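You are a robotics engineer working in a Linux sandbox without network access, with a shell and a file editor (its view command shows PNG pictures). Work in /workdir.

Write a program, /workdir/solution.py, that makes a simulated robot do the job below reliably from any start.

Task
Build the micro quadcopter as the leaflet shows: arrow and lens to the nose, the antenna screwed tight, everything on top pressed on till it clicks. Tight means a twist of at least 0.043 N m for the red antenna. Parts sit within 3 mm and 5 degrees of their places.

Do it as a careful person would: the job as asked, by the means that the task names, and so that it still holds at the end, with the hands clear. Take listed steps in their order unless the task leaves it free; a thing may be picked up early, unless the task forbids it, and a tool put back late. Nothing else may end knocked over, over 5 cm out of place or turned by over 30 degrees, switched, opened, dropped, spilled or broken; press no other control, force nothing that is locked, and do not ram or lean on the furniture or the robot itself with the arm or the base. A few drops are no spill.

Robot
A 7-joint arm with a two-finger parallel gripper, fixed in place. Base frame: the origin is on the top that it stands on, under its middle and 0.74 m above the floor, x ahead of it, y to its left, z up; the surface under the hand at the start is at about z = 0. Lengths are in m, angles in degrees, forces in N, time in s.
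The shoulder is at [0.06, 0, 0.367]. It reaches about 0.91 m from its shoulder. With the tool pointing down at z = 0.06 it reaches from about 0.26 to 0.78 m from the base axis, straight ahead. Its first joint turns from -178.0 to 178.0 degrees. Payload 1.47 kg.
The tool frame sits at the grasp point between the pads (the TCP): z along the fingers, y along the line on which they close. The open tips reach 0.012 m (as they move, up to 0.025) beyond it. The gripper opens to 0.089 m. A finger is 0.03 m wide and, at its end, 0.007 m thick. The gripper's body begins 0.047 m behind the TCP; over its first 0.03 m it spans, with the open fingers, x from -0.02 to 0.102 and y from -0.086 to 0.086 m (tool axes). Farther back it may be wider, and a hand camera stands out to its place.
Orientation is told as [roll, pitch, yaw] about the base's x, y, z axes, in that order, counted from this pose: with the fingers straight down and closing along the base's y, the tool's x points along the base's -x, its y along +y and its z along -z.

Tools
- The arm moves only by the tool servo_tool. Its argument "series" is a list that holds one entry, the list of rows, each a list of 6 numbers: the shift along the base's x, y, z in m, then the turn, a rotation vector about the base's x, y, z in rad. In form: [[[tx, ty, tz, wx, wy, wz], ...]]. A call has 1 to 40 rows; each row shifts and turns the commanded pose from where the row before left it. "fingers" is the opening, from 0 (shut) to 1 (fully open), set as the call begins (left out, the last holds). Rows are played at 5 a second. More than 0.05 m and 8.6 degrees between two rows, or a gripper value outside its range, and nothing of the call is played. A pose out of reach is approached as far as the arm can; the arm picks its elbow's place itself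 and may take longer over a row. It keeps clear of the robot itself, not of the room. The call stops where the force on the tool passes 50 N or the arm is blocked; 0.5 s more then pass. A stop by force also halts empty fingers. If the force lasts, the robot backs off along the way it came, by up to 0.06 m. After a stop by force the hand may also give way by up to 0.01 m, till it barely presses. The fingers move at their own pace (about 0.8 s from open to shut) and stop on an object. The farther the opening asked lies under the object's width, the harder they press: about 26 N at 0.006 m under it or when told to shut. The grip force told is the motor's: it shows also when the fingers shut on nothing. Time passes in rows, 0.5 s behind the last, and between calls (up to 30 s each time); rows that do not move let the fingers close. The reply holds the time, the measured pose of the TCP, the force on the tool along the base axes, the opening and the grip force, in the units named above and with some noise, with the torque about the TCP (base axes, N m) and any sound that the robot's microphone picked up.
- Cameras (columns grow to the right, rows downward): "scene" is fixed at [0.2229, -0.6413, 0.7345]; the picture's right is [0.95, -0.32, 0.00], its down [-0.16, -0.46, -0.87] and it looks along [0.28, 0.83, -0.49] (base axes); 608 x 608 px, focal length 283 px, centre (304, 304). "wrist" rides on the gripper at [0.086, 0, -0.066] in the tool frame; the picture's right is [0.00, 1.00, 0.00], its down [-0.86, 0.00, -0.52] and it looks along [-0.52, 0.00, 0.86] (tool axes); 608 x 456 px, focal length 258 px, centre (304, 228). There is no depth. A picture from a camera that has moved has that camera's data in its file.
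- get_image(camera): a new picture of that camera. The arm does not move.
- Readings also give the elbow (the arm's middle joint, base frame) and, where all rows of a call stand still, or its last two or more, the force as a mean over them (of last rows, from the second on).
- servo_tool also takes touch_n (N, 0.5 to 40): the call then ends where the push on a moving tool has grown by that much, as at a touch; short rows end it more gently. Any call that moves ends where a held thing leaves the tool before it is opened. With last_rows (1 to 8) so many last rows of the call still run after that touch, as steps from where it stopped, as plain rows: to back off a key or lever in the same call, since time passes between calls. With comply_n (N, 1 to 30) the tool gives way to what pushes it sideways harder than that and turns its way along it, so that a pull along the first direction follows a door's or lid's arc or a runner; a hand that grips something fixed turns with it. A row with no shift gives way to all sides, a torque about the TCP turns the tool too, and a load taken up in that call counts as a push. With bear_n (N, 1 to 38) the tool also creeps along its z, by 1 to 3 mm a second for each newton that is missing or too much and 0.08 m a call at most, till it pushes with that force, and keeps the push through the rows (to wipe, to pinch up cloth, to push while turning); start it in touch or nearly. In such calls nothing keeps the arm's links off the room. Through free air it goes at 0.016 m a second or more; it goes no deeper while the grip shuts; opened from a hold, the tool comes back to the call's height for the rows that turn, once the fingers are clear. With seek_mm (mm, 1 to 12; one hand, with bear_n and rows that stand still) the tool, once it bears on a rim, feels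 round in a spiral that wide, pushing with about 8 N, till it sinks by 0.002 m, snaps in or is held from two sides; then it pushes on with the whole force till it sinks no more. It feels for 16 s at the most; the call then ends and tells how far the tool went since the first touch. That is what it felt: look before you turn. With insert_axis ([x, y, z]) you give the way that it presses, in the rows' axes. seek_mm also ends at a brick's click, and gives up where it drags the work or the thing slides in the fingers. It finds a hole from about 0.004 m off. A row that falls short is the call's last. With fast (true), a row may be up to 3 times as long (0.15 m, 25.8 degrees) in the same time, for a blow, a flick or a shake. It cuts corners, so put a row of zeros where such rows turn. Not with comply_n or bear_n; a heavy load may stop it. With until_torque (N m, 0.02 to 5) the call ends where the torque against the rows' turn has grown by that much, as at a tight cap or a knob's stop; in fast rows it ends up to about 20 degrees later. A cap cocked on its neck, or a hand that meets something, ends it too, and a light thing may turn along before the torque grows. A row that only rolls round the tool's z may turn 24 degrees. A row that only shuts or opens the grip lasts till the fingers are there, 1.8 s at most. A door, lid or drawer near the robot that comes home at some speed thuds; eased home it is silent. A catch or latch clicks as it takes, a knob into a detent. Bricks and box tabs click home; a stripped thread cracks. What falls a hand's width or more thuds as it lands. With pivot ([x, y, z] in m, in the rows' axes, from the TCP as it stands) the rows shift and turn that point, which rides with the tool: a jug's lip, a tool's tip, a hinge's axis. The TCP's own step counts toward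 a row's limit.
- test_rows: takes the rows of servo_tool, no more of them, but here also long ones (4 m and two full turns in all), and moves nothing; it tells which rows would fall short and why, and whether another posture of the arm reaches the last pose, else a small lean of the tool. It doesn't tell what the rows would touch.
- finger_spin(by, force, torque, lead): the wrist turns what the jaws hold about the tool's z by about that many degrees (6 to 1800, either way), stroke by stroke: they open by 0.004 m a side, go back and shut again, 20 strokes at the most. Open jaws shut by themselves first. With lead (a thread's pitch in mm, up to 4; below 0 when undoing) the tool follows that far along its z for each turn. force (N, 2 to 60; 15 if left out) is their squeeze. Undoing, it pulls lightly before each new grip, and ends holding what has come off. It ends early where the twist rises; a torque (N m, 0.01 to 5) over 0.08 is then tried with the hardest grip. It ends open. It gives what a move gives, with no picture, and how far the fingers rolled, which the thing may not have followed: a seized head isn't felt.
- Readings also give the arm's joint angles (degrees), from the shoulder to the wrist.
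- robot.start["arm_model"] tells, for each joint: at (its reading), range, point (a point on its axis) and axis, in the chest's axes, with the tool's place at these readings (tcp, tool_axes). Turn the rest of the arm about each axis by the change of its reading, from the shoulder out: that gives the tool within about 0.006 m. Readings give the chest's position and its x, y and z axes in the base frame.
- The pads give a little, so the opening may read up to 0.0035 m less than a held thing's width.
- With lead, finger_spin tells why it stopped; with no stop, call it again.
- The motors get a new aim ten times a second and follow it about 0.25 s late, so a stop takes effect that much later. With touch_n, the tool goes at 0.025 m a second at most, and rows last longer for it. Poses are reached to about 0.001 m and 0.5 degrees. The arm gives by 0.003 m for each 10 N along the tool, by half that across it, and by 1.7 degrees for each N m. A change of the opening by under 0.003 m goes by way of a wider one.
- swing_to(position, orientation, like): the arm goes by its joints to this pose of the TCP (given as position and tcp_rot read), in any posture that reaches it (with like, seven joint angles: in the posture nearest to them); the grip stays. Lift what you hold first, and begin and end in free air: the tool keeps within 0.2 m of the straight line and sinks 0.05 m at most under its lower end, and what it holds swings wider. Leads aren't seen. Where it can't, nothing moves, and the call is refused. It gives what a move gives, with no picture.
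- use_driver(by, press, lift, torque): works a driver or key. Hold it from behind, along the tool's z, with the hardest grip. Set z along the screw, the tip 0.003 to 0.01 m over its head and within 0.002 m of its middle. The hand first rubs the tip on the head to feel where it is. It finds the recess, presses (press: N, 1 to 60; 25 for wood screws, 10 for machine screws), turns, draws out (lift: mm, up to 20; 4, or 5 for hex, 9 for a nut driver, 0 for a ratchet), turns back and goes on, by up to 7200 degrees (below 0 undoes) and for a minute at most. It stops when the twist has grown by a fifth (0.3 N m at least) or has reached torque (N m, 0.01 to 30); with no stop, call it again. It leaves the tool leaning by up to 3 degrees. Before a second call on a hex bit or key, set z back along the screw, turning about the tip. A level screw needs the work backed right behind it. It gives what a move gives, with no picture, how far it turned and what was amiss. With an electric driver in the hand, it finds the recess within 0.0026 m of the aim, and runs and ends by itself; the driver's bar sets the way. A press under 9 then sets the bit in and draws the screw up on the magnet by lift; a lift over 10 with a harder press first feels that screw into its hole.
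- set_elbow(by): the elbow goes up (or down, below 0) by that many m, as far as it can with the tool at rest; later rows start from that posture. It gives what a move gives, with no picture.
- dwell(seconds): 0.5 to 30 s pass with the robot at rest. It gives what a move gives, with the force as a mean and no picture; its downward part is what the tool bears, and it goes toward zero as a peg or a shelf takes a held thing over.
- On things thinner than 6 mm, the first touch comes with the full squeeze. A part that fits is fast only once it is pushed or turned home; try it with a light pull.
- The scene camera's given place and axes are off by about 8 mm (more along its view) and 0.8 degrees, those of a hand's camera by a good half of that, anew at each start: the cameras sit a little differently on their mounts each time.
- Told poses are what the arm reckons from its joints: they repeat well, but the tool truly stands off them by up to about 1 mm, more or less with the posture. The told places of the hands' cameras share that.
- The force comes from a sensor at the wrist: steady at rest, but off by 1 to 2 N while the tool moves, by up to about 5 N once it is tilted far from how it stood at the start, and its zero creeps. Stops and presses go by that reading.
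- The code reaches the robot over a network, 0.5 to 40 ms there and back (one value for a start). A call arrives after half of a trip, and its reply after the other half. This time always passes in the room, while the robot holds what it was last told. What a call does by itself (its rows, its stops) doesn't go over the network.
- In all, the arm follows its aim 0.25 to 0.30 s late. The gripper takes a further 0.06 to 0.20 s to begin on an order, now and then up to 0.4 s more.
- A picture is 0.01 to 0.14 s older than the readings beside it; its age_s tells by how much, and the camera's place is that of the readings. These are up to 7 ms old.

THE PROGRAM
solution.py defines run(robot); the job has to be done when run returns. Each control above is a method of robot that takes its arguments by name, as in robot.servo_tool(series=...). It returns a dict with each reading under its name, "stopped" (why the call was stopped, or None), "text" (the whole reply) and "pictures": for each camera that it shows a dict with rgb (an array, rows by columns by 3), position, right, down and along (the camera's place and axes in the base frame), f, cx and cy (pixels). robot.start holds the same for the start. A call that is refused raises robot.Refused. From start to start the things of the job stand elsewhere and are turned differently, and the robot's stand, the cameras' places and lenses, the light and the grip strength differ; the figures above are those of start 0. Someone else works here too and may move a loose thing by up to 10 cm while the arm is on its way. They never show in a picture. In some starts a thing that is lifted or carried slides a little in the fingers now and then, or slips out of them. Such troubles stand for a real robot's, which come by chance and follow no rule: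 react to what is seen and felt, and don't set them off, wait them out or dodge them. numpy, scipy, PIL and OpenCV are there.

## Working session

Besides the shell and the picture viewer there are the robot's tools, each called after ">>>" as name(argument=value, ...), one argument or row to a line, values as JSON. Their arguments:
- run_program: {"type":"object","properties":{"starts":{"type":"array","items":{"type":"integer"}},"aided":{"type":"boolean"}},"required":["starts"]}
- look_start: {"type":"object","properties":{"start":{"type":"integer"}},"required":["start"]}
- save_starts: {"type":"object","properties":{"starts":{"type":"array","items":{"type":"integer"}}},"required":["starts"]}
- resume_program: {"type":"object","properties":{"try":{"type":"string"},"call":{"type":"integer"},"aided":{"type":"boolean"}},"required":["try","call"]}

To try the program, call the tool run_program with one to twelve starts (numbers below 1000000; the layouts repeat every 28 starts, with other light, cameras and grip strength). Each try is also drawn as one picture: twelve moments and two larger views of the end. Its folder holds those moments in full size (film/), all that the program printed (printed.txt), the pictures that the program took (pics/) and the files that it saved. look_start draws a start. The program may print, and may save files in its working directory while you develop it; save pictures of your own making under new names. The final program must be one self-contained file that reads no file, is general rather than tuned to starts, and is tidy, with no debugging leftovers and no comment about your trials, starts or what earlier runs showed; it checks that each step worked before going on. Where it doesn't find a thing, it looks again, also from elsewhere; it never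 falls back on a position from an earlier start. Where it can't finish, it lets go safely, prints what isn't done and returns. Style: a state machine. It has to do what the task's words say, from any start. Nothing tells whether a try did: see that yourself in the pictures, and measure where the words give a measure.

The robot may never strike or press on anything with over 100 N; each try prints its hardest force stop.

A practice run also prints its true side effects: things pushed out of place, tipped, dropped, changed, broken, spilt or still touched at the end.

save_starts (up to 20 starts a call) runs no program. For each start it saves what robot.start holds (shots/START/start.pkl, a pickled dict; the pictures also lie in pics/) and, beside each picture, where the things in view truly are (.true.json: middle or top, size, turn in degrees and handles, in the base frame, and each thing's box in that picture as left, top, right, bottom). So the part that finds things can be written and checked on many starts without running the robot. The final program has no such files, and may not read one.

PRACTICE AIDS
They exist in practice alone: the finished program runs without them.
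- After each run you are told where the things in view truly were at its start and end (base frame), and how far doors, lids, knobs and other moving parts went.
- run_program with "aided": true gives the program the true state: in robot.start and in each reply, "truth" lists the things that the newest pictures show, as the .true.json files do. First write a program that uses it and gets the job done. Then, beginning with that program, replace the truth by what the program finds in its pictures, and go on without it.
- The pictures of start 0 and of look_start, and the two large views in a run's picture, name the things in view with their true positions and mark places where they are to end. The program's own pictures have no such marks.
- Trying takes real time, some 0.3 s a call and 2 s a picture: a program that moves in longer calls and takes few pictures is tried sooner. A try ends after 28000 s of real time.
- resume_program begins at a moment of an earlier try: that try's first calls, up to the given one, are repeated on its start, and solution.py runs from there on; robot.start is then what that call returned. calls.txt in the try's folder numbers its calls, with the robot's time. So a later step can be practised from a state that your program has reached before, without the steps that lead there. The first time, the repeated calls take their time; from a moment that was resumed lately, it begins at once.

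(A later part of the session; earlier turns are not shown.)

```bash
cd /workdir && cat src/g_room.py
```

```text
# -------------------------------------------------------------------------------------------- room

BOARD_HALF, BOARD_TOP = np.array([.29, .14]), .018
NEST_HALF, NEST_TOP = np.array([.072, .069]), .026
LEAFLET_HALF, LEAFLET_HEIGHT = np.array([.21, .0965]), .265
ROBOT_BOXES = [((-.3, -.139, .066), (.146, .222, .104)), ((-.3, -.12, 0), (.11, .18, .1)),
               ((-.03, -.09, 0), (.15, .09, .45))]
CELL = .002
PLANE = grid(np.arange(-260, 260) * CELL, np.arange(-200, 130) * CELL, [0]).reshape(520, -1, 3)


def find_board(views):
    """The frame's rough pose, from the blue board that it stands on. Its tail is put away from the robot."""
    cell, cells = .006, np.arange(-150, 151)
    floor = grid(cells * cell, cells * cell, [BOARD_TOP]).reshape(len(cells), -1, 3)
    evidence = np.zeros(floor.shape[:2], np.float32)
    for view in views:
        rgb = cv2.GaussianBlur(view.rgb, (0, 0), 1)
        blueness = (rgb[..., 1:].mean(2) - rgb[..., 0]) / (rgb.mean(2) + 20)
        ahead = transform(inverse(view.camera), floor)[..., 2] > .05
        evidence += ahead * view.sample(view.project(floor), ramp(blueness, .04, .1) - ramp(-blueness, .12, .2) / 2)
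    best, found = -np.inf, None
    for heading in turn(Z, np.arange(0, 180, 3)):
        local = abs(floor[90:-90, 90:-90] @ heading[:3, :3])[..., :2]
        beyond = (local - BOARD_HALF).max(-1)
        stencil = np.where(beyond < 0, 1. * (local.max(-1) > .06), -1. * (beyond < .03))
        response = cv2.filter2D(evidence, -1, stencil, borderType=cv2.BORDER_CONSTANT)
        if response.max() > best:
            best, found = response.max(), shift(floor.reshape(-1, 3)[response.argmax()]) @ heading
    facing = found[:3, 1] @ origin(found) > 0
    return found @ shift((NEST_TOP - BOARD_TOP) * Z) @ turn(Z, 0 if facing else 180)


class Room:
    """The jig, the leaflet, the build as far as it has come, and the parts that lie about."""

    def __init__(self, frame):
        self.frame = self.jig = frame
        self.leaflet = frame @ shift((0, .27, -NEST_TOP))
        self.frame_shape = Shape(frame_shape())
        self.jig_shape = Shape(jig_shape())
        self.built, self.loose, self.dismissed = [], [], []

    def ground(self, points, widen=0.):
        """Distance from the table, the board and the floor of the nest."""
        local = transform(inverse(self.jig), points)
        slabs = [box_distance(local, (*(-half - widen), -1), (*(half + widen), top - NEST_TOP))
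                 for half, top in ((BOARD_HALF, BOARD_TOP), (NEST_HALF, NEST_TOP))]
        return np.minimum.reduce([points[..., 2], *slabs])

    def ground_height(self, points):
        local = abs(transform(inverse(self.jig), points))[..., :2]
        return np.select([(local < NEST_HALF).all(-1), (local < BOARD_HALF).all(-1)], [NEST_TOP, BOARD_TOP], 0)

    def furniture(self, points):
        """Distance from the leaflet, the wall behind it and the robot's own stand."""
        x, y, z = np.moveaxis(abs(transform(inverse(self.leaflet), points)), -1, 0)
        slope = .94 * (y - LEAFLET_HALF[1] * (1 - z / LEAFLET_HEIGHT))
        leaflet = np.maximum(np.maximum(x - LEAFLET_HALF[0], z - LEAFLET_HEIGHT), slope) - .006
        wall = .32 - transform(inverse(self.jig), points)[..., 1]
        return np.minimum.reduce([leaflet, wall, *[box_distance(points, *corners) for corners in ROBOT_BOXES]])

    def clearance(self, points):
        return np.minimum(self.ground(points, 1.5 * MM), self.furniture(points))

    def bodies(self, but=None):
        """The frame and the parts, seated or loose, as (shape, pose)."""
        return ([(self.frame_shape, self.frame)] + [(s.kind.shape, self.frame @ s.seat) for s in self.built]
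                + [(item.kind.shape, item.pose) for item in self.loose if item is not but])

    def obstacles(self, but=None):
        """Points on everything small. A row: place, and the gap to keep from it."""
        gaps = [MM] * (2 + len(self.built)) + [2 * MM if i.near else 6 * MM for i in self.loose if i is not but]
        return np.vstack([np.c_[transform(at, shape.cloud), np.full(len(shape.cloud), gap)]
                          for (shape, at), gap in zip([(self.jig_shape, self.jig)] + self.bodies(but), gaps)])

    def in_sight(self, eye, point):
        return self.furniture(np.linspace(eye, point, 30)[:-1]).min() > -.004

    def find_frame(self, view):
        """Fits the frame near where it is thought to be, either way round; returns how well it matched."""
        offsets = np.linspace(-.024, .024, 5)
        poses = (self.frame @ shift(grid(offsets, offsets, [0]))[:, None] @ turn(Z, [0, 180])).reshape(-1, 4, 4)
        poses = refine(self.frame_shape, [Sight(view)], poses, (8, 6, 4, 3, 2), FLAT)
        poses = distinct(poses, agreement(self.frame_shape, [Sight(view)], poses), 4)
        self.frame, score = max((polish(self.frame_shape, [Sight(view)], p, FLAT) for p in poses), key=lambda f: f[1])
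        self.jig = self.frame
        return score

    def find_leaflet(self, views):
        """Fits the leaflet's face by the paper along its foot and its sides."""
        def border(inset):
            x, up = LEAFLET_HALF[0] - inset, np.linspace(.05, .6, 20)
            face = np.vstack([grid(np.linspace(-x, x, 60), [inset / LEAFLET_HEIGHT]), grid([-x, x], up)])
            return np.c_[face[:, 0], LEAFLET_HALF[1] * (face[:, 1] - 1), LEAFLET_HEIGHT * face[:, 1]]

        papers = [likeness(view.rgb, COLOURS.index('white')) for view in views]
        self.leaflet = self.jig @ shift((0, .27, -NEST_TOP))
        for size, inset in ((.012, .01), (.003, .005)):
            trials = size * grid(np.arange(-12, 13), np.arange(-4, 5), [0])
            poses = (self.leaflet @ shift(trials)[:, None] @ turn(Z, np.arange(-4, 5) * size * 200)).reshape(-1, 4, 4)
            score = 0
            for view, paper in zip(views, papers):
                inner, outer = (view.project(transform(poses, border(side * inset))) for side in (1, -1))
                shown = view.sample(inner, view.free) * view.sample(outer, view.free)
                score += (shown * (view.sample(inner, paper) - view.sample(outer, paper))).sum(1)
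            self.leaflet = poses[score.argmax()]

    def blobs(self, kind, view):
        """Yields the points of a plane over the ground, with how far each is amid a patch of the kind's colour."""
        patch = kind.shape.patch(kind.colour)
        size = np.clip(.75 * np.sqrt(patch[:, :2].var(0).sum()), .006, .016) / CELL
        floor = transform(self.jig, PLANE)
        floor[..., 2] = self.ground_height(floor)
        for height in {.01, max(.01, patch[:, 2].mean().round(2))}:
            pixels = view.project(floor + height * Z)
            colour = likeness(view.sample(pixels), COLOURS.index(kind.colour)) ** 2 * view.sample(pixels, view.free)
            _, labels, boxes, _ = cv2.connectedComponentsWithStats(np.uint8(colour > .3))
            broad = (boxes[:, 2:4].max(1) * CELL > 2.6 * kind.shape.radius + .01)[labels] & (labels > 0)
            colour *= np.where(cv2.dilate(np.uint8(broad), np.ones((7, 7))), .15, 1)
            yield floor + height * Z, cv2.GaussianBlur(colour, (0, 0), size) - cv2.GaussianBlur(colour, (0, 0), 2.5 * size)

    def rings(self, kind, view):
        """Yields the points of a level plane, with how far each is the centre of a bright rim like the kind's."""
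        off_rim = norm(grid(*[np.arange(-20, 21) * CELL] * 2), axis=1).reshape(41, 41) - kind.rim
        sharp, soft = (np.exp(-.5 * (off_rim / width) ** 2) for width in (.002, .007))
        ridges = ramp(cv2.morphologyEx(view.rgb.mean(2), cv2.MORPH_TOPHAT, np.ones((7, 7))), 4, 25)
        ridges = cv2.GaussianBlur(ridges * likeness(view.rgb, COLOURS.index(kind.colour)) * view.free, (0, 0), .8)
        for ground in (0, BOARD_TOP):
            points = transform(self.jig, PLANE + (ground + kind.shape.corners[:, 2].max() - NEST_TOP) * Z)
            flat = view.sample(view.project(points), ridges)
            yield points, 3 * (cv2.filter2D(flat, -1, sharp / sharp.sum() - soft / soft.sum()) - .1)

    def spots(self, kind, views):
        """Places where a picture may show a part of this kind, the likeliest first."""
        found = []
        for view in views:
            for points, strength in chain(self.rings(kind, view) if kind.rim else (), self.blobs(kind, view)):
                strength *= np.where(abs(PLANE).max(-1) < .075, .3, 1)
                strength *= ramp(view.camera[2, 3] / norm(points - origin(view.camera), axis=-1), .45, .7)
                peaks = (strength >= cv2.dilate(strength, np.ones((11, 11)))) & (strength > .015)
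                found += [spot for spot in zip(strength[peaks], points[peaks])
                          if self.in_sight(origin(view.camera), spot[1])]
        return [point for _, point in sorted(found, key=lambda spot: -spot[0])]

    def on_build(self, points):
        return (abs(transform(inverse(self.frame), points))[..., :2] < (.085, .08)).all(-1)

    def implausible(self, shape, poses):
        """A penalty for poses that sink into the ground or float above it; on the build a part may lie higher."""
        gap = self.ground(transform(poses, shape.cloud[::3])).min(-1)
        return .15 * ramp(np.where(self.on_build(origin(poses @ shift(shape.middle))), -gap, abs(gap)), .001, .005)

    def unfounded(self, shape, at):
        """A penalty for a pose over the build that sinks into it or rests on nothing."""
        cloud = transform(at, shape.cloud)
        if not self.on_build(cloud.mean(0)[None])[0]:
            return 0
        solid = [(self.jig_shape, self.jig)] + self.bodies()[:len(self.built) + 1]
        gaps = np.min([self.ground(cloud)] + [body.distance(transform(inverse(p), cloud)) for body, p in solid], 0)
        return .25 * max(ramp(gaps.min(), .002, .005), ramp((gaps < -MM).mean(), .02, .06))

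    def laid_flat(self, kind, rough):
        """The pose in which the part would lie flat on the ground, if rough is near one."""
        ups = np.array(kind.rests) @ rough[:3, :3].T
        up, centre = ups[ups[:, 2].argmax()], origin(rough @ shift(kind.shape.middle))
        flat = shift(centre) @ align(up, Z) @ shift(-centre) @ rough
        points = transform(flat, kind.shape.corners)
        gap = (points[:, 2] - self.ground_height(points)).min()
        return shift(-gap * Z) @ flat if angle_between(up, Z) < 13 and abs(gap) < .006 else None

    def settle(self, kind, sights, fit):
        """Lays a fitted part flat unless that matches the pictures clearly worse."""
        flat = self.laid_flat(kind, fit[0])
        if flat is not None:
            flat, score = polish(kind.shape, sights, flat, FLAT)
            if score > fit[1] - .04:
                return flat, score
        return fit

    def sights(self, views, point, but=None):
        """The views that show this point, the nearest first."""
        hiding = [(shape, at) for shape, at in self.bodies(but) if norm(origin(at) - point) < .12]
        views = [v for v in views if v.shows(point[None])[0] and self.in_sight(origin(v.camera), point)]
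        return [Sight(v, hiding=hiding) for v in sorted(views, key=lambda v: norm(origin(v.camera) - point))]

    def identify(self, kind, sights, point):
        """How a part of this kind may lie near point: (pose, score) pairs, the best first."""
        if not sights:
            return [(shift(point), 0)]
        fits = search(kind.shape, kind.colour, kind.spins, sights, point, partial(self.implausible, kind.shape))
        fits = [self.settle(kind, sights, fit) if fit[1] > max(fits[0][1] - .15, .2) else fit for fit in fits]
        fits = sorted([(p, score - self.unfounded(kind.shape, p)) for p, score in fits], key=lambda fit: -fit[1])
        penalty = .35 * blending(kind.shape, kind.colour, sights, fits[0][0])
        return [(fitted, score - penalty) for fitted, score in fits]

    def discover(self, kind, count, views):
        """Adds parts of this kind that the views show to the loose ones, until count are known."""
        apart_by = max(kind.shape.radius * .9, .02)
        known = [item.centre for item in self.loose if item.kind is kind]
        missing, found = count - len(known), []
        known += [origin(self.frame @ step.seat @ shift(kind.shape.middle)) for step in self.built if step.kind is kind]
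        tried = known + [item.centre for item in self.dismissed if item.kind is kind]
        limit = len(tried) + 3 * count + 5
        for point in self.spots(kind, views) if missing > 0 else []:
            sights = self.sights(views, point)[:2]
            if not sights or any(norm((point - other)[:2]) < apart_by for other in tried):
                continue
            item = Item(kind, *self.identify(kind, sights, point)[0], near=False)
            tried.append(point)
            if item.score > MATCH - .1 and all(norm(item.centre - other) > apart_by / 2 for other in known):
                found.append(item)
                known.append(item.centre)
                tried.append(item.centre)
            if sum(item.score > MATCH + .1 for item in found) >= missing or len(tried) > limit + len(found):
                break
        self.loose += sorted(found, key=lambda item: -item.score)[:max(missing, 0)]

    def dismiss(self, item):
        self.loose.remove(item)
        self.dismissed.append(item)

    def refresh(self, views, target):
        """Measures the parts around target anew. Drops those that are gone, and returns their kinds."""
        gone = set()
        for item in [i for i in self.loose if i is not target and norm(i.centre - target.centre) < .12]:
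            sights = self.sights(views, item.centre, item)
            if len(sights) < 2:
                continue
            fit = self.settle(item.kind, sights, polish(item.kind.shape, sights, item.pose, reaches=(4, 2.5, 1.5)))
            if fit[1] < MATCH + .15:
                fit = self.identify(item.kind, sights, item.centre)[0]
            if fit[1] > MATCH - .1:
                (item.pose, item.score), item.near = fit, True
            else:
                self.loose.remove(item)
                gone.add(item.kind)
        return gone

    def confirm(self, item, view, earlier):
        """Whether a last picture shows the part where it was measured. If so, it adds to the measurement."""
        shape, hiding = item.kind.shape, self.bodies(but=item)[1:]
        if view.shows(item.cloud).mean() < .3:
            return True
        fitted, score = polish(shape, [Sight(view, hiding=hiding)], item.pose, (.001, .001, .0005, .01, .01, .03))
        if score < MATCH - .1 or apart(fitted @ shift(shape.middle), item.pose @ shift(shape.middle))[0] > .003:
            return False
        sights = [Sight(v, hiding=hiding) for v in (view, *earlier)]
        item.pose = self.settle(item.kind, sights, polish(shape, sights, item.pose))[0]
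        return True

    def on_seat(self, item, views, clicked):
        """Whether the pictures show the part at its pose, which is its seat. A click makes up for a poor sight."""
        sights = [Sight(view, hiding=self.bodies(but=item)) for view in views]
        fitted, score = polish(item.kind.shape, sights, item.pose, (.0005, .0005, .003, .02, .02, .05), (4, 3, 2, 1.5))
        off, turned = apart(fitted, item.pose)
        return score > MATCH - .15 * clicked and off < (.003 if clicked else .002) and turned < 5 + 3 * clicked
```

```bash
cd /workdir && cat src/h_planner.py
```

```text
# ----------------------------------------------------------------------------------------- planner

SHOULDER = np.array([.06, 0, .367])
MOST_LEAN, MOST_SLANT, STANDOFF, RELEASE = 67, 42, .04, .007


class Setback(Exception):
    """Something went wrong that a fresh try may put right."""


def azimuth(points):
    return np.degrees(np.arctan2(points[..., 1], points[..., 0] - SHOULDER[0]))


def lean(tools):
    return angle_between(tools[..., :3, 2], -Z)


def yaw(tools):
    twist = tools @ FINGERS_DOWN
    return np.degrees(np.arctan2(twist[..., 1, 0] - twist[..., 0, 1], twist[..., 0, 0] + twist[..., 1, 1]))


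def heading(tools):
    """How far the camera's side of the hand is turned from pointing away from the robot."""
    return (yaw(tools) - azimuth(origin(tools))) % 360 - 180


def strain(tools):
    return .6 * (lean(tools) / 40) ** 2 + .4 * (heading(tools) / 110) ** 2


def blend(a, b, shares):
    """Poses between two tool poses that never turn the wrist through its stop."""
    ends = np.array([a, b])
    yaws = heading(ends) + 180 + azimuth(origin(ends))
    leans = Rotation.from_matrix((ends @ FINGERS_DOWN @ turn(Z, -yaws))[:, :3, :3]).as_rotvec()
    weights = np.c_[1 - shares, shares]
    return pose(Rotation.from_rotvec(weights @ leans).as_matrix()) @ turn(Z, weights @ yaws) @ FINGERS_DOWN


def ways_down(kind, grips, width):
    """For each grip, the cost of the best way to put the part down, and the tool's direction that is then up.

    Where the hand keeps a part from lying flat, it is let go on an edge from which it falls the right way.
    """
    corners = kind.shape.corners[ConvexHull(kind.shape.corners).vertices]
    costs, ups = np.full(len(grips), np.inf), np.zeros((len(grips), 3))
    for rest in kind.rests:
        flat = rest @ grips[:, :3, :3]
        k = np.nonzero(abs(flat[:, 1]) < .25)[0]
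        for sense in (1, -1):
            tips = np.arange(0, 75, 5)
            up = flat[k] @ turn(Y, sense * tips)[:, :3, :3]
            own_up = np.einsum('nij,tnj->tni', grips[k, :3, :3], up)
            lowest = (own_up @ corners.T).min(-1)
            rising = np.diff(kind.balance * own_up[..., 2] - lowest, axis=0, append=-np.inf) > 0
            falls_right = np.logical_and.accumulate(rising) | (tips == 0)[:, None]
            room = (up @ hand(width)[0].corners.T).min(-1) + (own_up * origin(grips[k])).sum(-1) - lowest
            tilt = angle_between(-up, Z)
            cost = angle_between(rest, Z) / 20 + tips[:, None] / 20 + (tilt / 50) ** 2 + 4 * ramp(-room, -.001, .015)
            cost[~falls_right | (tilt > MOST_LEAN) | (room < (0 if kind.name == 'antenna' else -.015))] = np.inf
            best = cost.argmin(0), np.arange(len(k))
            better = cost[best] < costs[k]
            costs[k[better]], ups[k[better]] = cost[best][better], up[best][better]
    return costs, ups


@dataclass
class Grip:
    tool: np.ndarray   # in the part's frame
    width: float
    opening: float
    way: np.ndarray    # from the grip to where the hand waits
    direct: bool       # whether the part can go to its seat in this grip


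class Planner:
    """Chooses poses and ways for the hand in the room as it is now, apart from the part being handled."""

    def __init__(self, arm, room, handled=None):
        self.arm, self.room, self.handled = arm, room, handled
        self.obstacles = room.obstacles(but=handled)
        self.tree = KDTree(self.obstacles[:, :3])

    def reachable(self, tools):
        joints, easy = self.arm.kinematics.solve(tools)
        _, points, axes = self.arm.kinematics.forward(joints)
        elbow, wrist, flange = points[:, 3], points[:, 5], points[:, 6]
        balls = np.stack([wrist + .03 * axes[:, 5], wrist - .03 * axes[:, 5], flange, flange - .07 * axes[:, 6],
                          .75 * wrist + .25 * elbow, (wrist + elbow) / 2], 1)
        gaps = np.minimum(self.room.clearance(balls), self.tree.query(balls, distance_upper_bound=.06)[0])
        return easy & (gaps.min(1) > .054)

    @staticmethod
    def misses(shape, at, obstacles, margin):
        local = transform(inverse(at), obstacles[:, :3])
        near = ((local > shape.corners.min(0) - .015) & (local < shape.corners.max(0) + .015)).all(1)
        return not near.any() or (shape.distance(local[near]) - obstacles[near, 3]).min() > margin

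    def clear(self, tool, opening, margin=0.):
        shape, points = hand(opening)
        return (self.room.clearance(transform(tool, points)).min() > margin + .7 * MM
                and self.misses(shape, tool, self.obstacles, margin))

    def way_out(self, tool, opening, part):
        """A short straight way by which the open hand can come to a part or leave it, or None."""
        closing, own = tool[:3, 1], np.c_[part.cloud, np.full(len(part.cloud), MM)]
        for direction in (unit(Z - closing[2] * closing), -tool[:3, 2]):
            poses = shift(np.outer([0, .2, .5, 1], STANDOFF * direction)) @ tool
            if all(self.clear(p, opening) and self.misses(hand(opening)[0], p, own, 0) for p in poses):
                return STANDOFF * direction
        return None

    def seat_for(self, step, grip, width, margin=0.):
        """Of the seats that are alike, one that the hand can take the part to, and the way out; or None."""
        if lean(grip) > (MOST_SLANT + 5 if step.kind.name != 'antenna' else 4):
            return None
        seats = self.room.frame @ step.seats
        for seat in seats[np.argsort(strain(seats @ grip))[:3]]:
            tools = shift(np.outer([0, .008, .018, .03], Z)) @ seat @ grip
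            if all(self.clear(tool, width, margin) for tool in tools):
                way = self.way_out(shift(-margin * Z) @ tools[0], width + RELEASE, Item(step.kind, seat))
                if way is not None and self.reachable(tools[:1])[0]:
                    return inverse(self.room.frame) @ seat, way
        return None

    def grips(self, extra_cost, failed):
        """Yields the grips that the hand can take on the handled part, the cheapest first."""
        item, options = self.handled, []
        for pinch in item.kind.pinches:
            tools = item.pose @ pinch.tools
            k = np.nonzero(lean(tools) < MOST_LEAN)[0]
            k = k[self.room.clearance(transform(tools[k], hand(pinch.width)[0].corners)).min(1) > .7 * MM]
            costs = pinch.costs[k] + strain(tools[k]) + extra_cost(pinch.tools[k], pinch.width)
            for other in failed if len(k) else []:
                costs += 1.5 * ramp(-apart(other, tools[k])[1], -45, -5)
            options += [(cost, pinch.tools[i], pinch.width) for cost, i in zip(costs, k) if cost < np.inf]
        options.sort(key=lambda option: option[0])
        for first in range(0, len(options), 200):
            batch = options[first:first + 200]
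            tools = item.pose @ np.array([grip for _, grip, _ in batch])
            for k in np.nonzero(self.reachable(tools))[0]:
                _, grip, width = batch[k]
                for gap in (.016, .011, .007) if self.clear(tools[k], width) else ():
                    way = self.way_out(tools[k], width + gap, item)
                    if way is not None:
                        yield Grip(grip, width, width + gap, way, False)
                        break

    def grip_for(self, step, failed):
        """A grip that takes the handled part to the step's seat, else one to put it down better; or None."""
        def slant_cost(grips, _):
            slant = lean(grips)
            return np.where(slant < (MOST_SLANT if step.kind.name != 'antenna' else 1), (slant / 30) ** 2, np.inf)

        for grip in islice(self.grips(slant_cost, failed), 150) if step else ():
            if self.seat_for(step, grip.tool, grip.width):
                return replace(grip, direct=True)
        return next(self.grips(lambda grips, width: ways_down(self.handled.kind, grips, width)[0], failed), None)

    def free_spots(self):
        """Open places on the board or in front of it, at an easy reach, the best first."""
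        local = np.vstack([grid(np.arange(-.24, .25, .02), np.arange(-.1, .07, .02), [0]),
                           grid(np.arange(-.3, .31, .02), [-.185], [0])])
        spots = transform(self.room.jig, local[abs(local[:, :2]).max(1) > .11])
        spots[:, 2] = self.room.ground_height(spots)
        space = np.minimum(self.tree.query(spots)[0], self.room.furniture(spots + .07 * Z) - .03)
        reach = norm((spots - SHOULDER)[:, :2], axis=1)
        merit = np.minimum(space, .085) - .15 * np.maximum(abs(reach - .5) - .06, 0) - .015 * (spots[:, 2] == 0)
        return spots[np.argsort(-merit)][space[np.argsort(-merit)] > .04]

    def rest_for(self, grip, width):
        """The tool's pose for putting the handled part down in the open, and the way out."""
        kind = self.handled.kind
        (cost,), (up,) = ways_down(kind, grip[None], width)
        attitude = align(up, Z) if cost < np.inf else pose(self.arm.tool[:3, :3])
        part = attitude @ inverse(grip)
        lowest = min(transform(part, kind.shape.corners)[:, 2].min(),
                     transform(attitude, hand(width)[0].corners)[:, 2].min() - MM)
        centred = shift([*-origin(part @ shift(kind.shape.middle))[:2], -lowest]) @ attitude
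        for spot in self.free_spots()[:40]:
            tools = shift(spot) @ turn(Z, np.arange(0, 360, 20)) @ centred
            tools = tools[self.reachable(tools)]
            for tool in tools[np.argsort(strain(tools))]:
                way = self.way_out(tool, width + 2 * RELEASE, Item(kind, tool @ inverse(grip)))
                if way is not None:
                    return tool, way
        raise Setback(f'no room to put the {kind.name} down')

    def viewpoints(self, target, distance, earlier):
        """Yields tool poses that put target in the middle of the picture, unlike the earlier views."""
        mount = self.arm.mount
        outward = np.cross(unit((target - SHOULDER) * (1, 1, 0)), Z)
        attitudes = turn(outward, [0, 20, 35, -20])[:, None] @ turn(Z, np.arange(0, 360, 15)) @ FINGERS_DOWN
        tools = shift(target) @ attitudes.reshape(-1, 4, 4) @ shift(-origin(mount @ shift(distance * Z)))
        eyes = origin(tools @ mount)
        costs = strain(tools) + 2 * ramp(angle_between(eyes - target, Z), 35, 60)
        costs += .002 * abs(heading(tools) - heading(self.arm.tool))
        for view in earlier:
            costs += 2 * ramp(-angle_between(eyes - target, origin(view.camera) - target), -55, -10)
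        marks = target + .012 * directions(8) * (1, 1, .3)
        for shape, at in self.room.bodies(but=self.handled)[1:] if self.handled else []:
            if norm(origin(at) - target) < .1:
                costs += [3 * (shape.cast(eye, transform(inverse(at), marks) - eye)[1] < 1).mean()
                          for eye in transform(inverse(at), eyes)]
        order = np.argsort(costs)
        for k in order[self.reachable(tools[order])]:
            if self.room.in_sight(eyes[k], target) and self.clear(tools[k], FULL_OPENING, .008):
                yield tools[k]

    def route(self, goal, opening, hold=None):
        """A low way from the tool to goal that clears everything, also with a part held at hold; or None."""
        start = self.arm.tool
        for lift, inward in ((0, 0), (.025, 0), (.05, 0), (.08, 0), (.05, .4), (.12, 0), (.12, .5), (.2, .5), (.3, .8)):
            height = max(start[2, 3], goal[2, 3], min(max(start[2, 3], goal[2, 3]) + lift, .36))
            a, b, middle = (np.r_[origin(p)[:2], height] for p in (start, goal, self.room.frame))
            a, b = (p + .06 * inward * unit(middle - p) for p in (a, b))
            via = (a + b) / 2 * (1 - inward) + middle * inward
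            turning = abs(heading(goal) - heading(start)) + abs(azimuth(b) - azimuth(a)) + lean(goal) + lean(start)
            shares = np.linspace(0, 1, 3 + 2 * int(max((norm(via - a) + norm(b - via)) / .036, turning / 8)))
            across = shift(np.transpose([np.interp(shares, (0, .5, 1), axis) for axis in zip(a, via, b)]))
            across = across @ blend(start, goal, shares)
            up, down = (shift(np.linspace(0 * Z, q - origin(p), 3 + int(norm(q - origin(p)) / .015))[1:]) @ p
                        for p, q in ((start, a), (goal, b)))
            checks = [(p, .005) for p in across] + [(p, -MM) for p in (*up, *down)]
            if all(self.clear(p, opening, gap) and self.clears_part(p, hold, gap) for p, gap in checks):
                way = [across[0], *across[::2], across[-1], goal]
                if self.reachable(across[2::2]).all() and not self.arm.objection(way[::-(len(way) // 30 + 1)][::-1]):
                    return way
        return None

    def clears_part(self, tool, hold, margin):
        if hold is None:
            return True
        shape, at = self.handled.kind.shape, tool @ hold
        return (self.room.clearance(transform(at, shape.corners)).min() > margin
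                and self.misses(shape, at, self.obstacles, margin))
```

```bash
cd /workdir && cat src/i_builder.py
```

```text
# ----------------------------------------------------------------------------------- state machine

NEAR, WIDE = .175, .33
TWIST, THREAD_MM = .058, .7
MOST_TRIES = 14
NUDGES = MM * np.array([(0, 0, 0), (0, 0, 0), (1, 0, 0), (-1, 0, 0), (0, 1, 0), (0, -1, 0), (2, 0, 0), (-2, 0, 0)])


class State(Enum):
    FIND_FRAME = auto()
    SURVEY = auto()
    CHOOSE = auto()
    INSPECT = auto()
    GRIP = auto()
    SEAT = auto()
    SCREW = auto()
    CHECK = auto()
    SET_DOWN = auto()
    FIND_FALLEN = auto()
    FINISH = auto()


class Slip(Setback):
    """The held part has left the fingers."""


class Builder:
    """Each state is the method of the same name, which returns the state to go to."""

    def __init__(self, robot):
        self.robot, self.arm, self.steps = robot, Arm(robot), leaflet_steps()
        self.room = self.item = self.plan = None
        self.hold = None      # the held part's pose in the tool's frame
        self.views = []       # the latest pictures of the part in hand
        self.failed = []      # the tool poses of grips that didn't work
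        self.tries = self.surveys = 0
        self.sounds = []      # of catches taking hold and letting go
        self.clicked = False

    def run(self):
        state = State.FIND_FRAME
        while state is not State.FINISH and self.tries <= MOST_TRIES:
            try:
                state = getattr(self, state.name.lower())()
            except (Setback, self.robot.Refused) as trouble:
                print(f'{state.name}: {trouble}')
                state = self.recover(trouble)
        self.finish()

    def recover(self, trouble):
        self.tries += 1
        if self.room is None:
            return State.FIND_FRAME
        if isinstance(trouble, Slip):
            return State.FIND_FALLEN
        return State.CHOOSE if self.hold is None else State.SET_DOWN

    @property
    def remaining(self):
        return self.steps[len(self.room.built) if self.room else 0:]

    @property
    def step(self):
        return self.remaining[0]

    def needed(self, kind):
        return sum(step.kind is kind for step in self.remaining)

    def planner(self):
        return Planner(self.arm, self.room, self.item)

    # moves

    def move(self, poses, stride=.04, **options):
        """Follows the poses and returns why that was stopped, if it was. Notices a part that slips out."""
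        stopped = self.arm.follow(poses, stride, **options)
        self.sounds += re.findall('snap|pop', str(self.arm.reading.get('heard')))
        if self.hold is not None and ('left the tool' in str(stopped) or self.arm.opening < self.plan.width - .006):
            self.item.pose, self.hold = self.arm.tool @ self.hold, None
            raise Slip(f'the {self.item.kind.name} slipped out of the fingers')
        return stopped

    def travel(self, goals, opening=None):
        """Goes to the first of the goals to which there is a clear way."""
        handled = self.item if self.hold is not None else None
        planner = Planner(self.arm, self.room, handled)
        options = {} if opening is None else {'fingers': opening / FULL_OPENING}
        for goal in islice(goals, 6):
            way = planner.route(goal, max(opening or 0, self.arm.opening), self.hold)
            if way:
                if self.move(way, **options):
                    self.move([shift(.03 * Z) @ self.arm.tool], .01, touch_n=10)
                    raise Setback('the arm was stopped on its way')
                return
        self.move([shift(.02 * Z) @ self.arm.tool], .01, touch_n=5)
        raise Setback('no clear way')

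    def arrive(self, goal, stride, touch):
        """Goes straight to goal, feeling its way; returns how far short of it the tool came to rest."""
        for _ in range(2):
            if self.move([goal], stride, touch_n=touch) or apart(self.arm.tool, goal)[0] < 1.2 * MM:
                break
        return apart(self.arm.tool, goal)[0]

    def let_go(self, opening, way):
        self.item.pose, self.hold = self.arm.tool @ self.hold, None
        self.arm.set_opening(opening)
        self.move([shift(way) @ self.arm.tool], .01)

    # looking

    def look_at(self, target, distance, earlier=()):
        self.travel(self.planner().viewpoints(target, distance, earlier), FULL_OPENING)
        return self.arm.look()

    def look_around(self, target, distance, count):
        views = []
        for _ in range(count):
            views.append(self.look_at(target, distance, views))
        return views

    def look_over(self):
        """Pictures of the whole work place, taken from other places each time."""
        self.item, views = None, []
        shifts = [(0, -.07, .05), (.07, .05, -.11), (-.06, -.14, 0)]
        along, *across = shifts[self.surveys % len(shifts)]
        self.surveys += 1
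        for k, x in enumerate(np.linspace(-.28, .28, 5) + along):
            target = origin(self.room.jig @ shift((x, across[k % 2], -.01)))
            with suppress(Setback):
                views.append(self.look_at(target, WIDE, views[-1:] if self.surveys > 1 else ()))
        return views

    def discover(self, views):
        for kind in dict.fromkeys(step.kind for step in self.remaining):
            self.room.discover(kind, self.needed(kind), views)

    def measure_hold(self, view):
        """Fits the held part in the picture; returns how far it has moved in the fingers, and turned."""
        shape, sights = self.item.kind.shape, [Sight(view, in_hand=True)]
        hold, score = polish(shape, sights, self.hold, (.0006, .0006, .0006, .02, .1, .1), (4, 3, 2, 1.5))
        if score < MATCH + .1 or apart(self.hold, hold)[0] > .002:
            slides = shift(grid([-.006, 0, .006], [0], [-.006, 0, .006, .012]))[:, None] @ turn(Y, [-25, 0, 25])
            poses = refine(shape, sights, slides.reshape(-1, 4, 4) @ self.hold, (12, 8, 5, 3), IN_HAND)
            poses = distinct(poses, agreement(shape, sights, poses), 3, 5)
            other, better = max((polish(shape, sights, p, IN_HAND) for p in poses), key=lambda fit: fit[1])
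            if better > score + .03:
                hold, score = other, better
        if score < MATCH - .1:
            raise Setback(f'the {self.item.kind.name} is not in the fingers as it should be')
        change, self.hold = apart(self.hold, hold), hold
        return change

    def measure_frame(self, view):
        room = self.room
        hiding = room.bodies()[1:len(room.built) + 1] + [(self.item.kind.shape, view.tool @ self.hold)]
        frame, score = polish(room.frame_shape, [Sight(view, hiding=hiding)], room.frame,
                              (.001, .001, .0002, .0003, .0003, .01), (4, 2.5, 1.5, 1.5))
        if score > MATCH - .15:
            room.frame = shift((NEST_TOP - frame[2, 3]) * Z) @ frame

    # states

    def find_frame(self):
        pictures = self.robot.start['pictures']
        if self.tries:
            side = turn(Z, [45, -45, 0, 90, -90][self.tries % 5])
            self.arm.swing(side @ shift((.5, 0, .42)) @ turn(Z, 180) @ FINGERS_DOWN)
            pictures = {name: self.robot.get_image(camera=name)['pictures'][name] for name in pictures}
        room = Room(find_board([View(p, camera_pose(p), 0, np.eye(4)) for p in pictures.values()]))
        centre = origin(room.frame)
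        self.arm.set_opening(FULL_OPENING)
        self.arm.swing(shift([*centre[:2], .34]) @ turn(Z, azimuth(centre) + 180) @ FINGERS_DOWN)
        self.arm.balance_white(room.frame)
        top = self.arm.look()
        if room.find_frame(top) < MATCH - .1:
            raise Setback('the frame is not in the picture')
        self.room = room
        try:
            wide = [top] + self.look_over()
            room.find_leaflet(wide)
            near = self.look_around(origin(room.frame) + .01 * Z, NEAR + .01, 3)
            sights = [Sight(view) for view in near + wide if view.shows(origin(room.frame)[None])[0]]
            room.frame, self.arm.mount = calibrate(room.frame_shape, sights, room.frame)
            if agreement(room.frame_shape, sights, room.frame[None], exact=True)[0] < MATCH - .05:
                raise Setback('the pictures of the frame disagree')
        except Setback:
            self.room, self.arm.mount = None, self.arm.told_mount
            raise
        for view in wide:
            view.mount = self.arm.mount
        room.jig, self.tries = room.frame, 0
        room.find_leaflet(wide)
        self.discover(wide + near[:1])
        return State.CHOOSE

    def survey(self):
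        self.tries += 2
        if self.surveys % 3 == 0:
            self.room.dismissed.clear()
        self.discover(self.look_over())
        return State.CHOOSE

    def choose(self):
        if not self.remaining:
            return State.FINISH
        items = ([item for item in self.room.loose if self.room.on_build(item.centre[None])[0]]
                 or [item for item in self.room.loose if item.kind is self.step.kind])
        self.item = max(items, key=lambda item: item.score - item.trouble, default=None)
        return State.INSPECT if items else State.SURVEY

    def inspect(self):
        room, item = self.room, self.item
        self.views = self.look_around(item.centre, NEAR, 2)
        fits = room.identify(item.kind, room.sights(self.views, item.centre, item), item.centre)
        if fits[0][1] > MATCH / 2 and item.kind.in_doubt(fits):
            self.views.append(self.look_at(item.centre, NEAR, self.views))
            fits = room.identify(item.kind, room.sights(self.views, item.centre, item), item.centre)
        found = fits[0][1] > MATCH
        if found:
            (item.pose, item.score), item.near = fits[0], True
        else:
            room.dismiss(item)
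        for kind in room.refresh(self.views, item) | (set() if found else {item.kind}):
            room.discover(kind, self.needed(kind), self.views)
        if not found:
            raise Setback(f'the {item.kind.name} is not where it was seen')
        return State.GRIP

    def grip(self):
        room, item = self.room, self.item
        self.plan = plan = self.planner().grip_for(self.step if item.kind is self.step.kind else None, self.failed)
        if plan is None:
            return self.make_room()
        self.failed.append(item.pose @ plan.tool)
        item.trouble += .2
        self.arm.set_opening(plan.opening)
        self.travel([shift(plan.way) @ item.pose @ plan.tool])
        if not room.confirm(item, self.arm.look(), self.views):
            self.failed.pop()
            raise Setback(f'the {item.kind.name} has been moved')
        tool = item.pose @ plan.tool
        if self.arm.objection([tool]):
            raise Setback(f'the arm does not reach the {item.kind.name}')
        short = self.arrive(tool, .005, 4)
        if short < .003:
            self.arm.set_opening(0)
        if short >= .003 or abs(self.arm.opening - plan.width) > .0035:
            self.arm.set_opening(plan.opening)
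            self.move([shift(plan.way) @ tool], .01)
            raise Setback(f'the fingers missed the {item.kind.name}')
        self.failed.pop()
        hold = inverse(self.arm.tool) @ item.pose
        self.hold = shift(-origin(hold @ plan.tool)[1] * Y) @ hold
        self.move([shift(plan.way) @ tool], .01)
        self.measure_hold(self.arm.look())
        return State.SEAT if plan.direct else State.SET_DOWN

    def make_room(self):
        """Turns to the loose part that lies nearest to one that can't be gripped."""
        blocked = self.item
        blocked.trouble += .2
        others = [item for item in self.room.loose if item is not blocked]
        self.item = min(others, key=lambda item: norm(item.centre - blocked.centre), default=None)
        if self.item is None or norm(self.item.centre - blocked.centre) > .09 or blocked.kind is not self.step.kind:
            raise Setback(f'there is no grip on the {blocked.kind.name}')
        self.tries += 1
        return State.INSPECT

    def seat(self):
        kind, width = self.step.kind, self.plan.width
        choice = self.planner().seat_for(self.step, inverse(self.hold), width, -1.5 * MM)
        if choice is None:
            raise Setback(f'the {kind.name} cannot go to its seat as it is held')
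        seat, way = choice

        def above(height):
            return shift(height * Z) @ self.room.frame @ seat @ inverse(self.hold)

        def height():
            return (self.arm.tool @ self.hold)[2, 3] - (self.room.frame @ seat)[2, 3]

        self.travel([above(kind.lead + .012)])
        for nudge in NUDGES:
            view = self.arm.look()
            moved, turned = self.measure_hold(view)
            if moved > .003 or turned > 6:
                self.tries += 1
                return State.SEAT
            self.measure_frame(view)
            nudge = shift(self.arm.tool[:3, :3] @ nudge * (1, 1, 0))
            self.arrive(nudge @ above(kind.lead + .002), .004, 3)
            if kind.name == 'antenna':
                self.move([nudge @ above(-.001)], .001, touch_n=3)
                if height() < kind.lead - 1.5 * MM:
                    return State.SCREW
            else:
                self.sounds = []
                self.move([nudge @ above(-.008)], .0015, touch_n=10)
                if not self.sounds and height() < .004:
                    self.move([shift(-.012 * Z) @ self.arm.tool], .001, touch_n=22)
                self.clicked = self.sounds[-1:] == ['snap']
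                if self.sounds[-1:] == ['pop']:
                    self.sounds = []
                    self.move([above(.0055)], .002)
                    self.arm.look()
                    self.move([above(-.008)], .0015, touch_n=10)
                    self.clicked = self.sounds[-1:] != ['pop']
                if self.clicked or height() < .0015:
                    self.let_go(width + RELEASE, way)
                    return State.CHECK
            self.move([shift((kind.lead + .012 - height()) * Z) @ self.arm.tool], .006)
        raise Setback(f'the {kind.name} does not go onto its seat')

    def screw(self):
        stud = origin(self.room.frame @ self.step.seat)
        grip_height = self.arm.tool[2, 3]
        self.hold = None
        tight = 0
        for degrees in (180, 720, 720, 360, 360, 360, 360):
            stopped = self.arm.spin(degrees, torque=TWIST, lead=THREAD_MM, force=15)
            tight = tight + 1 if 'twist' in str(stopped) else 0
            if tight == 2:
                break
            self.move([shift([*stud[:2], grip_height]) @ turn(Z, yaw(self.arm.tool)) @ FINGERS_DOWN], .002, touch_n=3)
        self.move([shift(STANDOFF * Z) @ self.arm.tool], .01)
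        self.item.pose, self.clicked = self.room.frame @ self.step.seat, tight == 2
        return State.CHECK

    def check(self):
        room, item, step = self.room, self.item, self.step
        item.pose = room.frame @ min(step.seats, key=lambda seat: apart(room.frame @ seat, item.pose)[1])
        seated = room.on_seat(item, [self.arm.look()], self.clicked)
        if not seated:
            self.views = self.look_around(item.centre, NEAR, 2)
            seated = room.on_seat(item, self.views, self.clicked)
        if not seated or (step.kind.name == 'antenna' and not self.clicked):
            raise Setback(f'the {step.kind.name} is not fast on its seat')
        room.loose.remove(item)
        room.built.append(step)
        self.item, self.failed, self.tries = None, [], 0
        return State.CHOOSE

    def set_down(self):
        self.tries += 1
        for _ in range(3):
            tool, way = self.planner().rest_for(inverse(self.hold), self.plan.width)
            self.travel([shift(.025 * Z) @ tool])
            moved = turned = 0
            with suppress(Setback):
                moved, turned = self.measure_hold(self.arm.look())
            if moved < 1.5 * MM and turned < 1.5:
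                break
        if self.arrive(shift(.003 * Z) @ tool, .004, 3) < .001:
            self.move([shift(-.001 * Z) @ tool], .001, touch_n=2)
        self.let_go(self.plan.width + 2 * RELEASE, way)
        self.item.near, self.failed = False, []
        return State.INSPECT if self.item.kind is self.step.kind else State.CHOOSE

    def find_fallen(self):
        below = self.item.centre
        below[2] = self.room.ground_height(below) + .01
        self.room.loose.remove(self.item)
        self.item, self.failed = None, []
        self.move([shift(.03 * Z) @ self.arm.tool], .01, touch_n=5)
        self.discover(self.look_around(below, (NEAR + WIDE) / 2, 2))
        return State.CHOOSE

    def finish(self):
        if self.hold is not None:
            with suppress(Setback, self.robot.Refused):
                self.set_down()
        if self.hold is not None:
            with suppress(Setback):
                self.move([shift(-self.arm.tool[2, 3] * Z) @ self.arm.tool], .003, touch_n=3)
                self.let_go(self.plan.width + RELEASE, STANDOFF * Z)
        if self.room:
            with suppress(Setback, self.robot.Refused):
                self.item = None
                self.travel(self.planner().viewpoints(origin(self.room.frame), WIDE, ()))
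        names = ', '.join(step.kind.name for step in self.remaining)
        print(f'Not done: {names}.' if names else 'The quadcopter is built.')


def run(robot):
    Builder(robot).run()
```

```bash
cd /workdir && cat dev/trace.py dev/lg.py dev/resume.py dev/ed.py dev/exphead.py
```

```text
# ---- development trace
import pickle, time, traceback
RESUME = None
MOST_TRIES = 7
class _Proxy:
    def __init__(s, robot, out, n=0):
        s._r, s._out, s.n, s.start, s.Refused, s.clock = robot, out, n, robot.start, robot.Refused, 0
    def __getattr__(s, name):
        f = getattr(s._r, name)
        def call(**kw):
            s.n += 1
            try:
                r = f(**kw)
            except s._r.Refused as e:
                s._out(f'  #{s.n} {name} REFUSED {e}'); raise
            s.clock = r.get('clock', s.clock)
            if name == 'test_rows':
                if r.get('would fall short'): s._out(f"  #{s.n} test_rows {str(r.get('would fall short'))[:200]}")
            elif name == 'get_image':
                s._out(f'  #{s.n} image')
            else:
                rows = len(kw['series'][0]) if 'series' in kw else ''
                opts = {k: (round(v, 3) if isinstance(v, float) else v) for k, v in kw.items() if k not in ('series', 'position', 'orientation', 'like')}
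                s._out(f"  #{s.n} t={s.clock} {name} {rows} {opts} p={r['position']} rot={r['tcp_rot']} F={r['force']} w={r['grip_width']} g={r['finger_force']}"
                       + (f" STOP {r['stopped']}" if r.get('stopped') else '') + (f" HEARD {r['heard']}" if r.get('heard') else ''))
            return r
        return call
def _fmt(p):
    return f"({p[0,3]*1e3:.1f},{p[1,3]*1e3:.1f},{p[2,3]*1e3:.1f}) tilt {angle_between(p[:3,2],Z):.1f} yaw {np.degrees(np.arctan2(p[1,0],p[0,0])):.1f}"
def _snap(b):
    r = b.room; it = lambda i: (i.kind.name, i.pose.copy(), i.score, i.near, i.trouble)
    return dict(mount=b.arm.mount, told=b.arm.told_mount, gains=b.arm.gains, tool=b.arm.tool, opening=b.arm.opening, hold=b.hold, failed=list(b.failed), tries=b.tries, surveys=b.surveys,
                plan=b.plan and dict(b.plan.__dict__), clicked=b.clicked,
                room=r and dict(frame=r.frame, jig=r.jig, leaflet=r.leaflet, built=len(r.built), loose=[it(i) for i in r.loose], dismissed=[it(i) for i in r.dismissed]),
                item=r.loose.index(b.item) if r and b.item in r.loose else None)
def _restore(b, s):
    kinds = {st.kind.name: st.kind for st in b.steps}; it = lambda t: Item(kinds[t[0]], *t[1:])
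    b.arm.mount, b.arm.told_mount, b.arm.gains = s['mount'], s['told'], s['gains']
    b.hold, b.failed, b.tries, b.surveys, b.clicked = s['hold'], s['failed'], s['tries'], s['surveys'], s['clicked']
    b.plan = s['plan'] and Grip(**s['plan'])
    if s['room']:
        q = s['room']; b.room = r = Room(q['frame']); r.jig, r.leaflet, r.built = q['jig'], q['leaflet'], b.steps[:q['built']]
        r.loose, r.dismissed = [it(t) for t in q['loose']], [it(t) for t in q['dismissed']]
        b.item = None if s['item'] is None else r.loose[s['item']]
def run(robot):
    tf, lf = open('trace.txt', 'w'), open('log.pkl', 'wb')
    def out(s): tf.write(s + '\n'); tf.flush()
    def log(*a): pickle.dump(a, lf); lf.flush()
    px = _Proxy(robot, out, RESUME[1] if RESUME else 0)
    if RESUME:
        px.start = {**RESUME[3], **{k: v for k, v in robot.start.items() if k not in ('pictures', 'arm_model')}}
        px.start['pictures'] = RESUME[3]['pictures']
    start0 = RESUME[3] if RESUME else {k: ({c: {a: b for a, b in p.items() if a != 'rgb'} for c, p in v.items()} if k == 'pictures' else v) for k, v in robot.start.items()}
    log('start', start0)
    if RESUME:
        now, px.start = px.start, start0
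    b = Builder(px)
    if RESUME:
        b.arm.reading = now; b.arm.aim = b.arm.tool; _restore(b, RESUME[2])
    def wrap(cls, name, before=None, after=None):
        f = getattr(cls, name)
        def g(*a, **k):
            t = time.process_time()
            if before: before(*a, **k)
            try:
                r = f(*a, **k)
            except Setback as e:
                out(f'  !! {name}: {e}'); raise
            if after: after(r, time.process_time() - t, *a, **k)
            return r
        setattr(cls, name, g)
    for st in State:
        n = st.name.lower()
        def before(s, n=n):
            out(f"== {n} #{px.n} t={px.clock} tries={s.tries} built={len(s.room.built) if s.room else 0} " + (f'{s.item.kind.name} {_fmt(s.item.pose)} score {s.item.score:.2f}' if s.item else ''))
            log('state', n, px.n, _snap(s))
        wrap(Builder, n, before)
    wrap(Arm, 'look', after=lambda v, t, s: log('view', px.n, v.tool, v.opening, v.mount, s.gains, v.focal, v.centre))
    wrap(Builder, 'discover', after=lambda r, t, s, v: out(f'  discover {t:.1f}s frame {_fmt(s.room.frame)}\n' + '\n'.join(f'     {i.kind.name} {_fmt(i.pose)} {i.score:.2f}' for i in s.room.loose)))
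    wrap(Builder, 'measure_hold', after=lambda r, t, s, v: (out(f'  hold moved {r[0]*1e3:.2f} turned {r[1]:.1f} score {agreement(s.item.kind.shape,[Sight(v,in_hand=True,frame=v.tool)],s.hold[None],True)[0]:.2f} part {_fmt(s.arm.tool@s.hold)}'), log('hold', px.n, s.item.kind.name, s.hold)))
    wrap(Builder, 'measure_frame', after=lambda r, t, s, v: out(f'  frame {_fmt(s.room.frame)}'))
    wrap(Planner, 'grip_for', after=lambda r, t, s, *a: out(f'  grip_for {t:.1f}s ' + (f'direct={r.direct} w={r.width*1e3:.1f} open={r.opening*1e3:.1f} lean={lean(s.handled.pose@r.tool):.0f} slant={lean(r.tool):.0f} heading={heading(s.handled.pose@r.tool):.0f} at={(origin(r.tool)*1e3).round(1)}' if r else 'None')))
    wrap(Room, 'confirm', after=lambda r, t, s, item, *a: out(f'  confirm {r} {_fmt(item.pose)}'))
    def seat_fit(r, t, s, item, views, clicked):
        sights = [Sight(view, hiding=s.bodies(but=item)) for view in views]
        fitted, score = polish(item.kind.shape, sights, item.pose, (.0005, .0005, .003, .02, .02, .05), (4, 3, 2, 1.5))
        out(f'  on_seat {r} clicked={clicked} score {score:.2f} off {_fmt(inverse(item.pose)@fitted)}')
    wrap(Room, 'on_seat', after=seat_fit)
    try:
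        if RESUME:
            first = State[RESUME[0].upper()]
            state = first
            while state is not State.FINISH and b.tries <= MOST_TRIES:
                try:
                    state = getattr(b, state.name.lower())()
                except (Setback, b.robot.Refused) as trouble:
                    print(f'{state.name}: {trouble}')
                    state = b.recover(trouble)
                if len(RESUME) > 4 and len(b.room.built) >= RESUME[4]: break
            b.finish()
        else:
            b.run()
    except Exception:
        out(traceback.format_exc()); raise
    finally:
        print(f'clock {px.clock} calls {px.n} cpu {time.process_time():.0f} rss {__import__("resource").getrusage(0).ru_maxrss//1024}')
import sys,time,pickle,glob,re; sys.path.insert(0,'/workdir/dev')
import importlib, prog
from prog import *
from mont import montage
from off import overlay, text
from PIL import Image
exec(open('/workdir/dev/trace.py').read())
np.set_printoptions(precision=2,suppress=True,linewidth=160)
class Fake:
    Refused=type('Refused',(Exception,),{})
    def __init__(s,start): s.start=start
    def test_rows(s,**k): return {}
class Log:
    def __init__(s,name):
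        s.dir=sorted(glob.glob(f'/workdir/runs/{name}'))[0]; s.e=[]
        with open(s.dir+'/log.pkl','rb') as f:
            while True:
                try: s.e.append(pickle.load(f))
                except EOFError: break
        s.start=s.e[0][1]
        s.v={e[1]:e for e in s.e if e[0]=='view'}
        s.states=[e for e in s.e if e[0]=='state']
        fs=sorted(glob.glob(s.dir+'/pics/*_wrist.png'),key=lambda f:int(f.split('/')[-1].split('_')[0]))
        s.files=dict(zip(list(s.v)[::-1],fs[::-1]))
    def rgb(s,n): return np.array(Image.open(s.files[n]).convert('RGB'))
    def view(s,n,mount=None):
        _,n,tool,op,m,gains,f,c=s.v[n]
        return View(dict(f=f,cx=c[0],cy=c[1],rgb=s.rgb(n)),tool,op,m if mount is None else mount,gains)
    def views(s,a,b,mount=None): return [s.view(n,mount) for n in s.v if a<=n<=b]
    def state(s,n,name=None):
        return [e for e in s.states if e[2]<=n and (name is None or e[1]==name)][-1]
    def builder(s,n,name=None):
        e=s.state(n,name); b=Builder(Fake(s.start)); _restore(b,e[3]); T=e[3]['tool']
        b.arm.reading=dict(s.start,position=origin(T),tcp_rot=Rotation.from_matrix((T@FINGERS_DOWN)[:3,:3]).as_euler('xyz',degrees=True),grip_width=e[3]['opening'])
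        return b
fmt=_fmt
def whole(v,bodies=(),scale=1,gamma=.75,label=None):
    im=cv2.resize((255*np.clip(v.rgb/255.,0,1)**gamma).astype(np.uint8),None,fx=scale,fy=scale,interpolation=cv2.INTER_CUBIC)
    for shape,T in bodies:
        o,_,local=Sight(v).features(shape,T[None],True); P=transform(local,o[...,:3])[0]
        for p in v.pixels(P[P[:,2]>.02])*scale: cv2.circle(im,(int(p[0]),int(p[1])),0,(255,0,255),-1)
    im=im[::-1,::-1].copy()
    return text(im,label) if label else im
def zoom(v,point,size=.12,out=400,bodies=(),gamma=.75,label=None):
    loc=transform(inverse(v.camera),np.array(point)[None])[0]; c=v.pixels(loc); w=size*v.focal/max(loc[2],.05); s=out/w
    A=np.array([[s,0,out/2-s*(c[0]-.5)],[0,s,out/2-s*(c[1]-.5)]])
    im=cv2.warpAffine(v.rgb,A,(out,out),flags=cv2.INTER_CUBIC); im=(255*np.clip(im/255.,0,1)**gamma).astype(np.uint8)
    for shape,T in bodies:
        o,_,local=Sight(v).features(shape,T[None],True); P=transform(local,o[...,:3])[0]
        for p in (v.pixels(P[P[:,2]>.02])-c)*s+out/2: cv2.circle(im,(int(round(p[0])),int(round(p[1]))),1,(255,0,255),-1)
    im=im[::-1,::-1].copy()
    return text(im,label) if label else im
def flat(v,T,cx,cy,size,z=0,out=600,step=.01,gamma=.75):
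    g=(np.arange(out)-out/2+.5)*size/out; Xg,Yg=np.meshgrid(g+cx,cy-g)
    P=transform(T,np.stack([Xg,Yg,Xg*0+z],-1)); im=v.sample(v.project(P),method=cv2.INTER_CUBIC)
    im=(255*np.clip(im/255.,0,1)**gamma).astype(np.uint8).copy()
    for x in np.arange(np.ceil((cx-size/2)/step),np.floor((cx+size/2)/step)+1)*step:
        for y in np.arange(np.ceil((cy-size/2)/step),np.floor((cy+size/2)/step)+1)*step:
            cv2.drawMarker(im,(int((x-cx)/size*out+out/2),int((cy-y)/size*out+out/2)),(255,0,255) if round(x/step)%5 or round(y/step)%5 else (0,255,0),cv2.MARKER_CROSS,3)
    return im
# python dev/resume.py RUNGLOB:N[:until] ... [+extra.py]  -> solution.py that resumes whichever snapshot matches the start pose
import sys,base64,os; os.system('/workdir/build.sh'); sys.path.insert(0,'/workdir/dev')
from lg import *
R=[]; extra=''
for a in sys.argv[1:]:
    if a[0]=='+': extra=open(a[1:]).read(); continue
    name,n,*until=a.split(':'); L=Log(name); e=L.state(int(n))
    R.append((e[1],e[2],e[3],L.start,*map(int,until))); print('resume',L.dir,'call',e[2],e[1])
s=open('/workdir/dev/prog.py').read()+open('/workdir/dev/trace.py').read()
s+=f'''
import base64
_ALL = pickle.loads(base64.b64decode({base64.b64encode(pickle.dumps(R))!r}))
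_run = run
def run(robot):
    global RESUME
    if 'position' not in robot.start: robot.start = robot.dwell(seconds=.5)
    RESUME = min(_ALL, key=lambda r: norm(origin(r[2]['tool']) - robot.start['position']))
    _run(robot)
'''+extra
open('/workdir/solution.py','w').write(s)
def sub(f,a,b):
    f='/workdir/src/'+f if '/' not in f else f
    s=open(f).read(); assert s.count(a)==1,(f,a,s.count(a)); open(f,'w').write(s.replace(a,b))
def between(f,a,b,new):
    f='/workdir/src/'+f
    s=open(f).read(); i=s.index(a); j=s.index(b,i+1) if b else len(s); open(f,'w').write(s[:i]+new+s[j:])
def tools(robot):
    z0 = robot.start['position']
    def show(tag, r):
        print(tag, ((np.array(r['position']) - z0) * 1e3).round(1), r['force'], r['grip_width'], r.get('heard') or '', (r['stopped'] or '')[8:18]); return r
    def step(dz, n=1, still=0, **k):
        d = np.array([0, 0, dz]) if np.isscalar(dz) else np.array(dz)
        return show(f'{(d*1e3).round(1).tolist()}/{n} {k or ""}', robot.servo_tool(series=[[[*(d / n).tolist(), 0, 0, 0]] * n + [[0] * 6] * still], **k))
    return step
```

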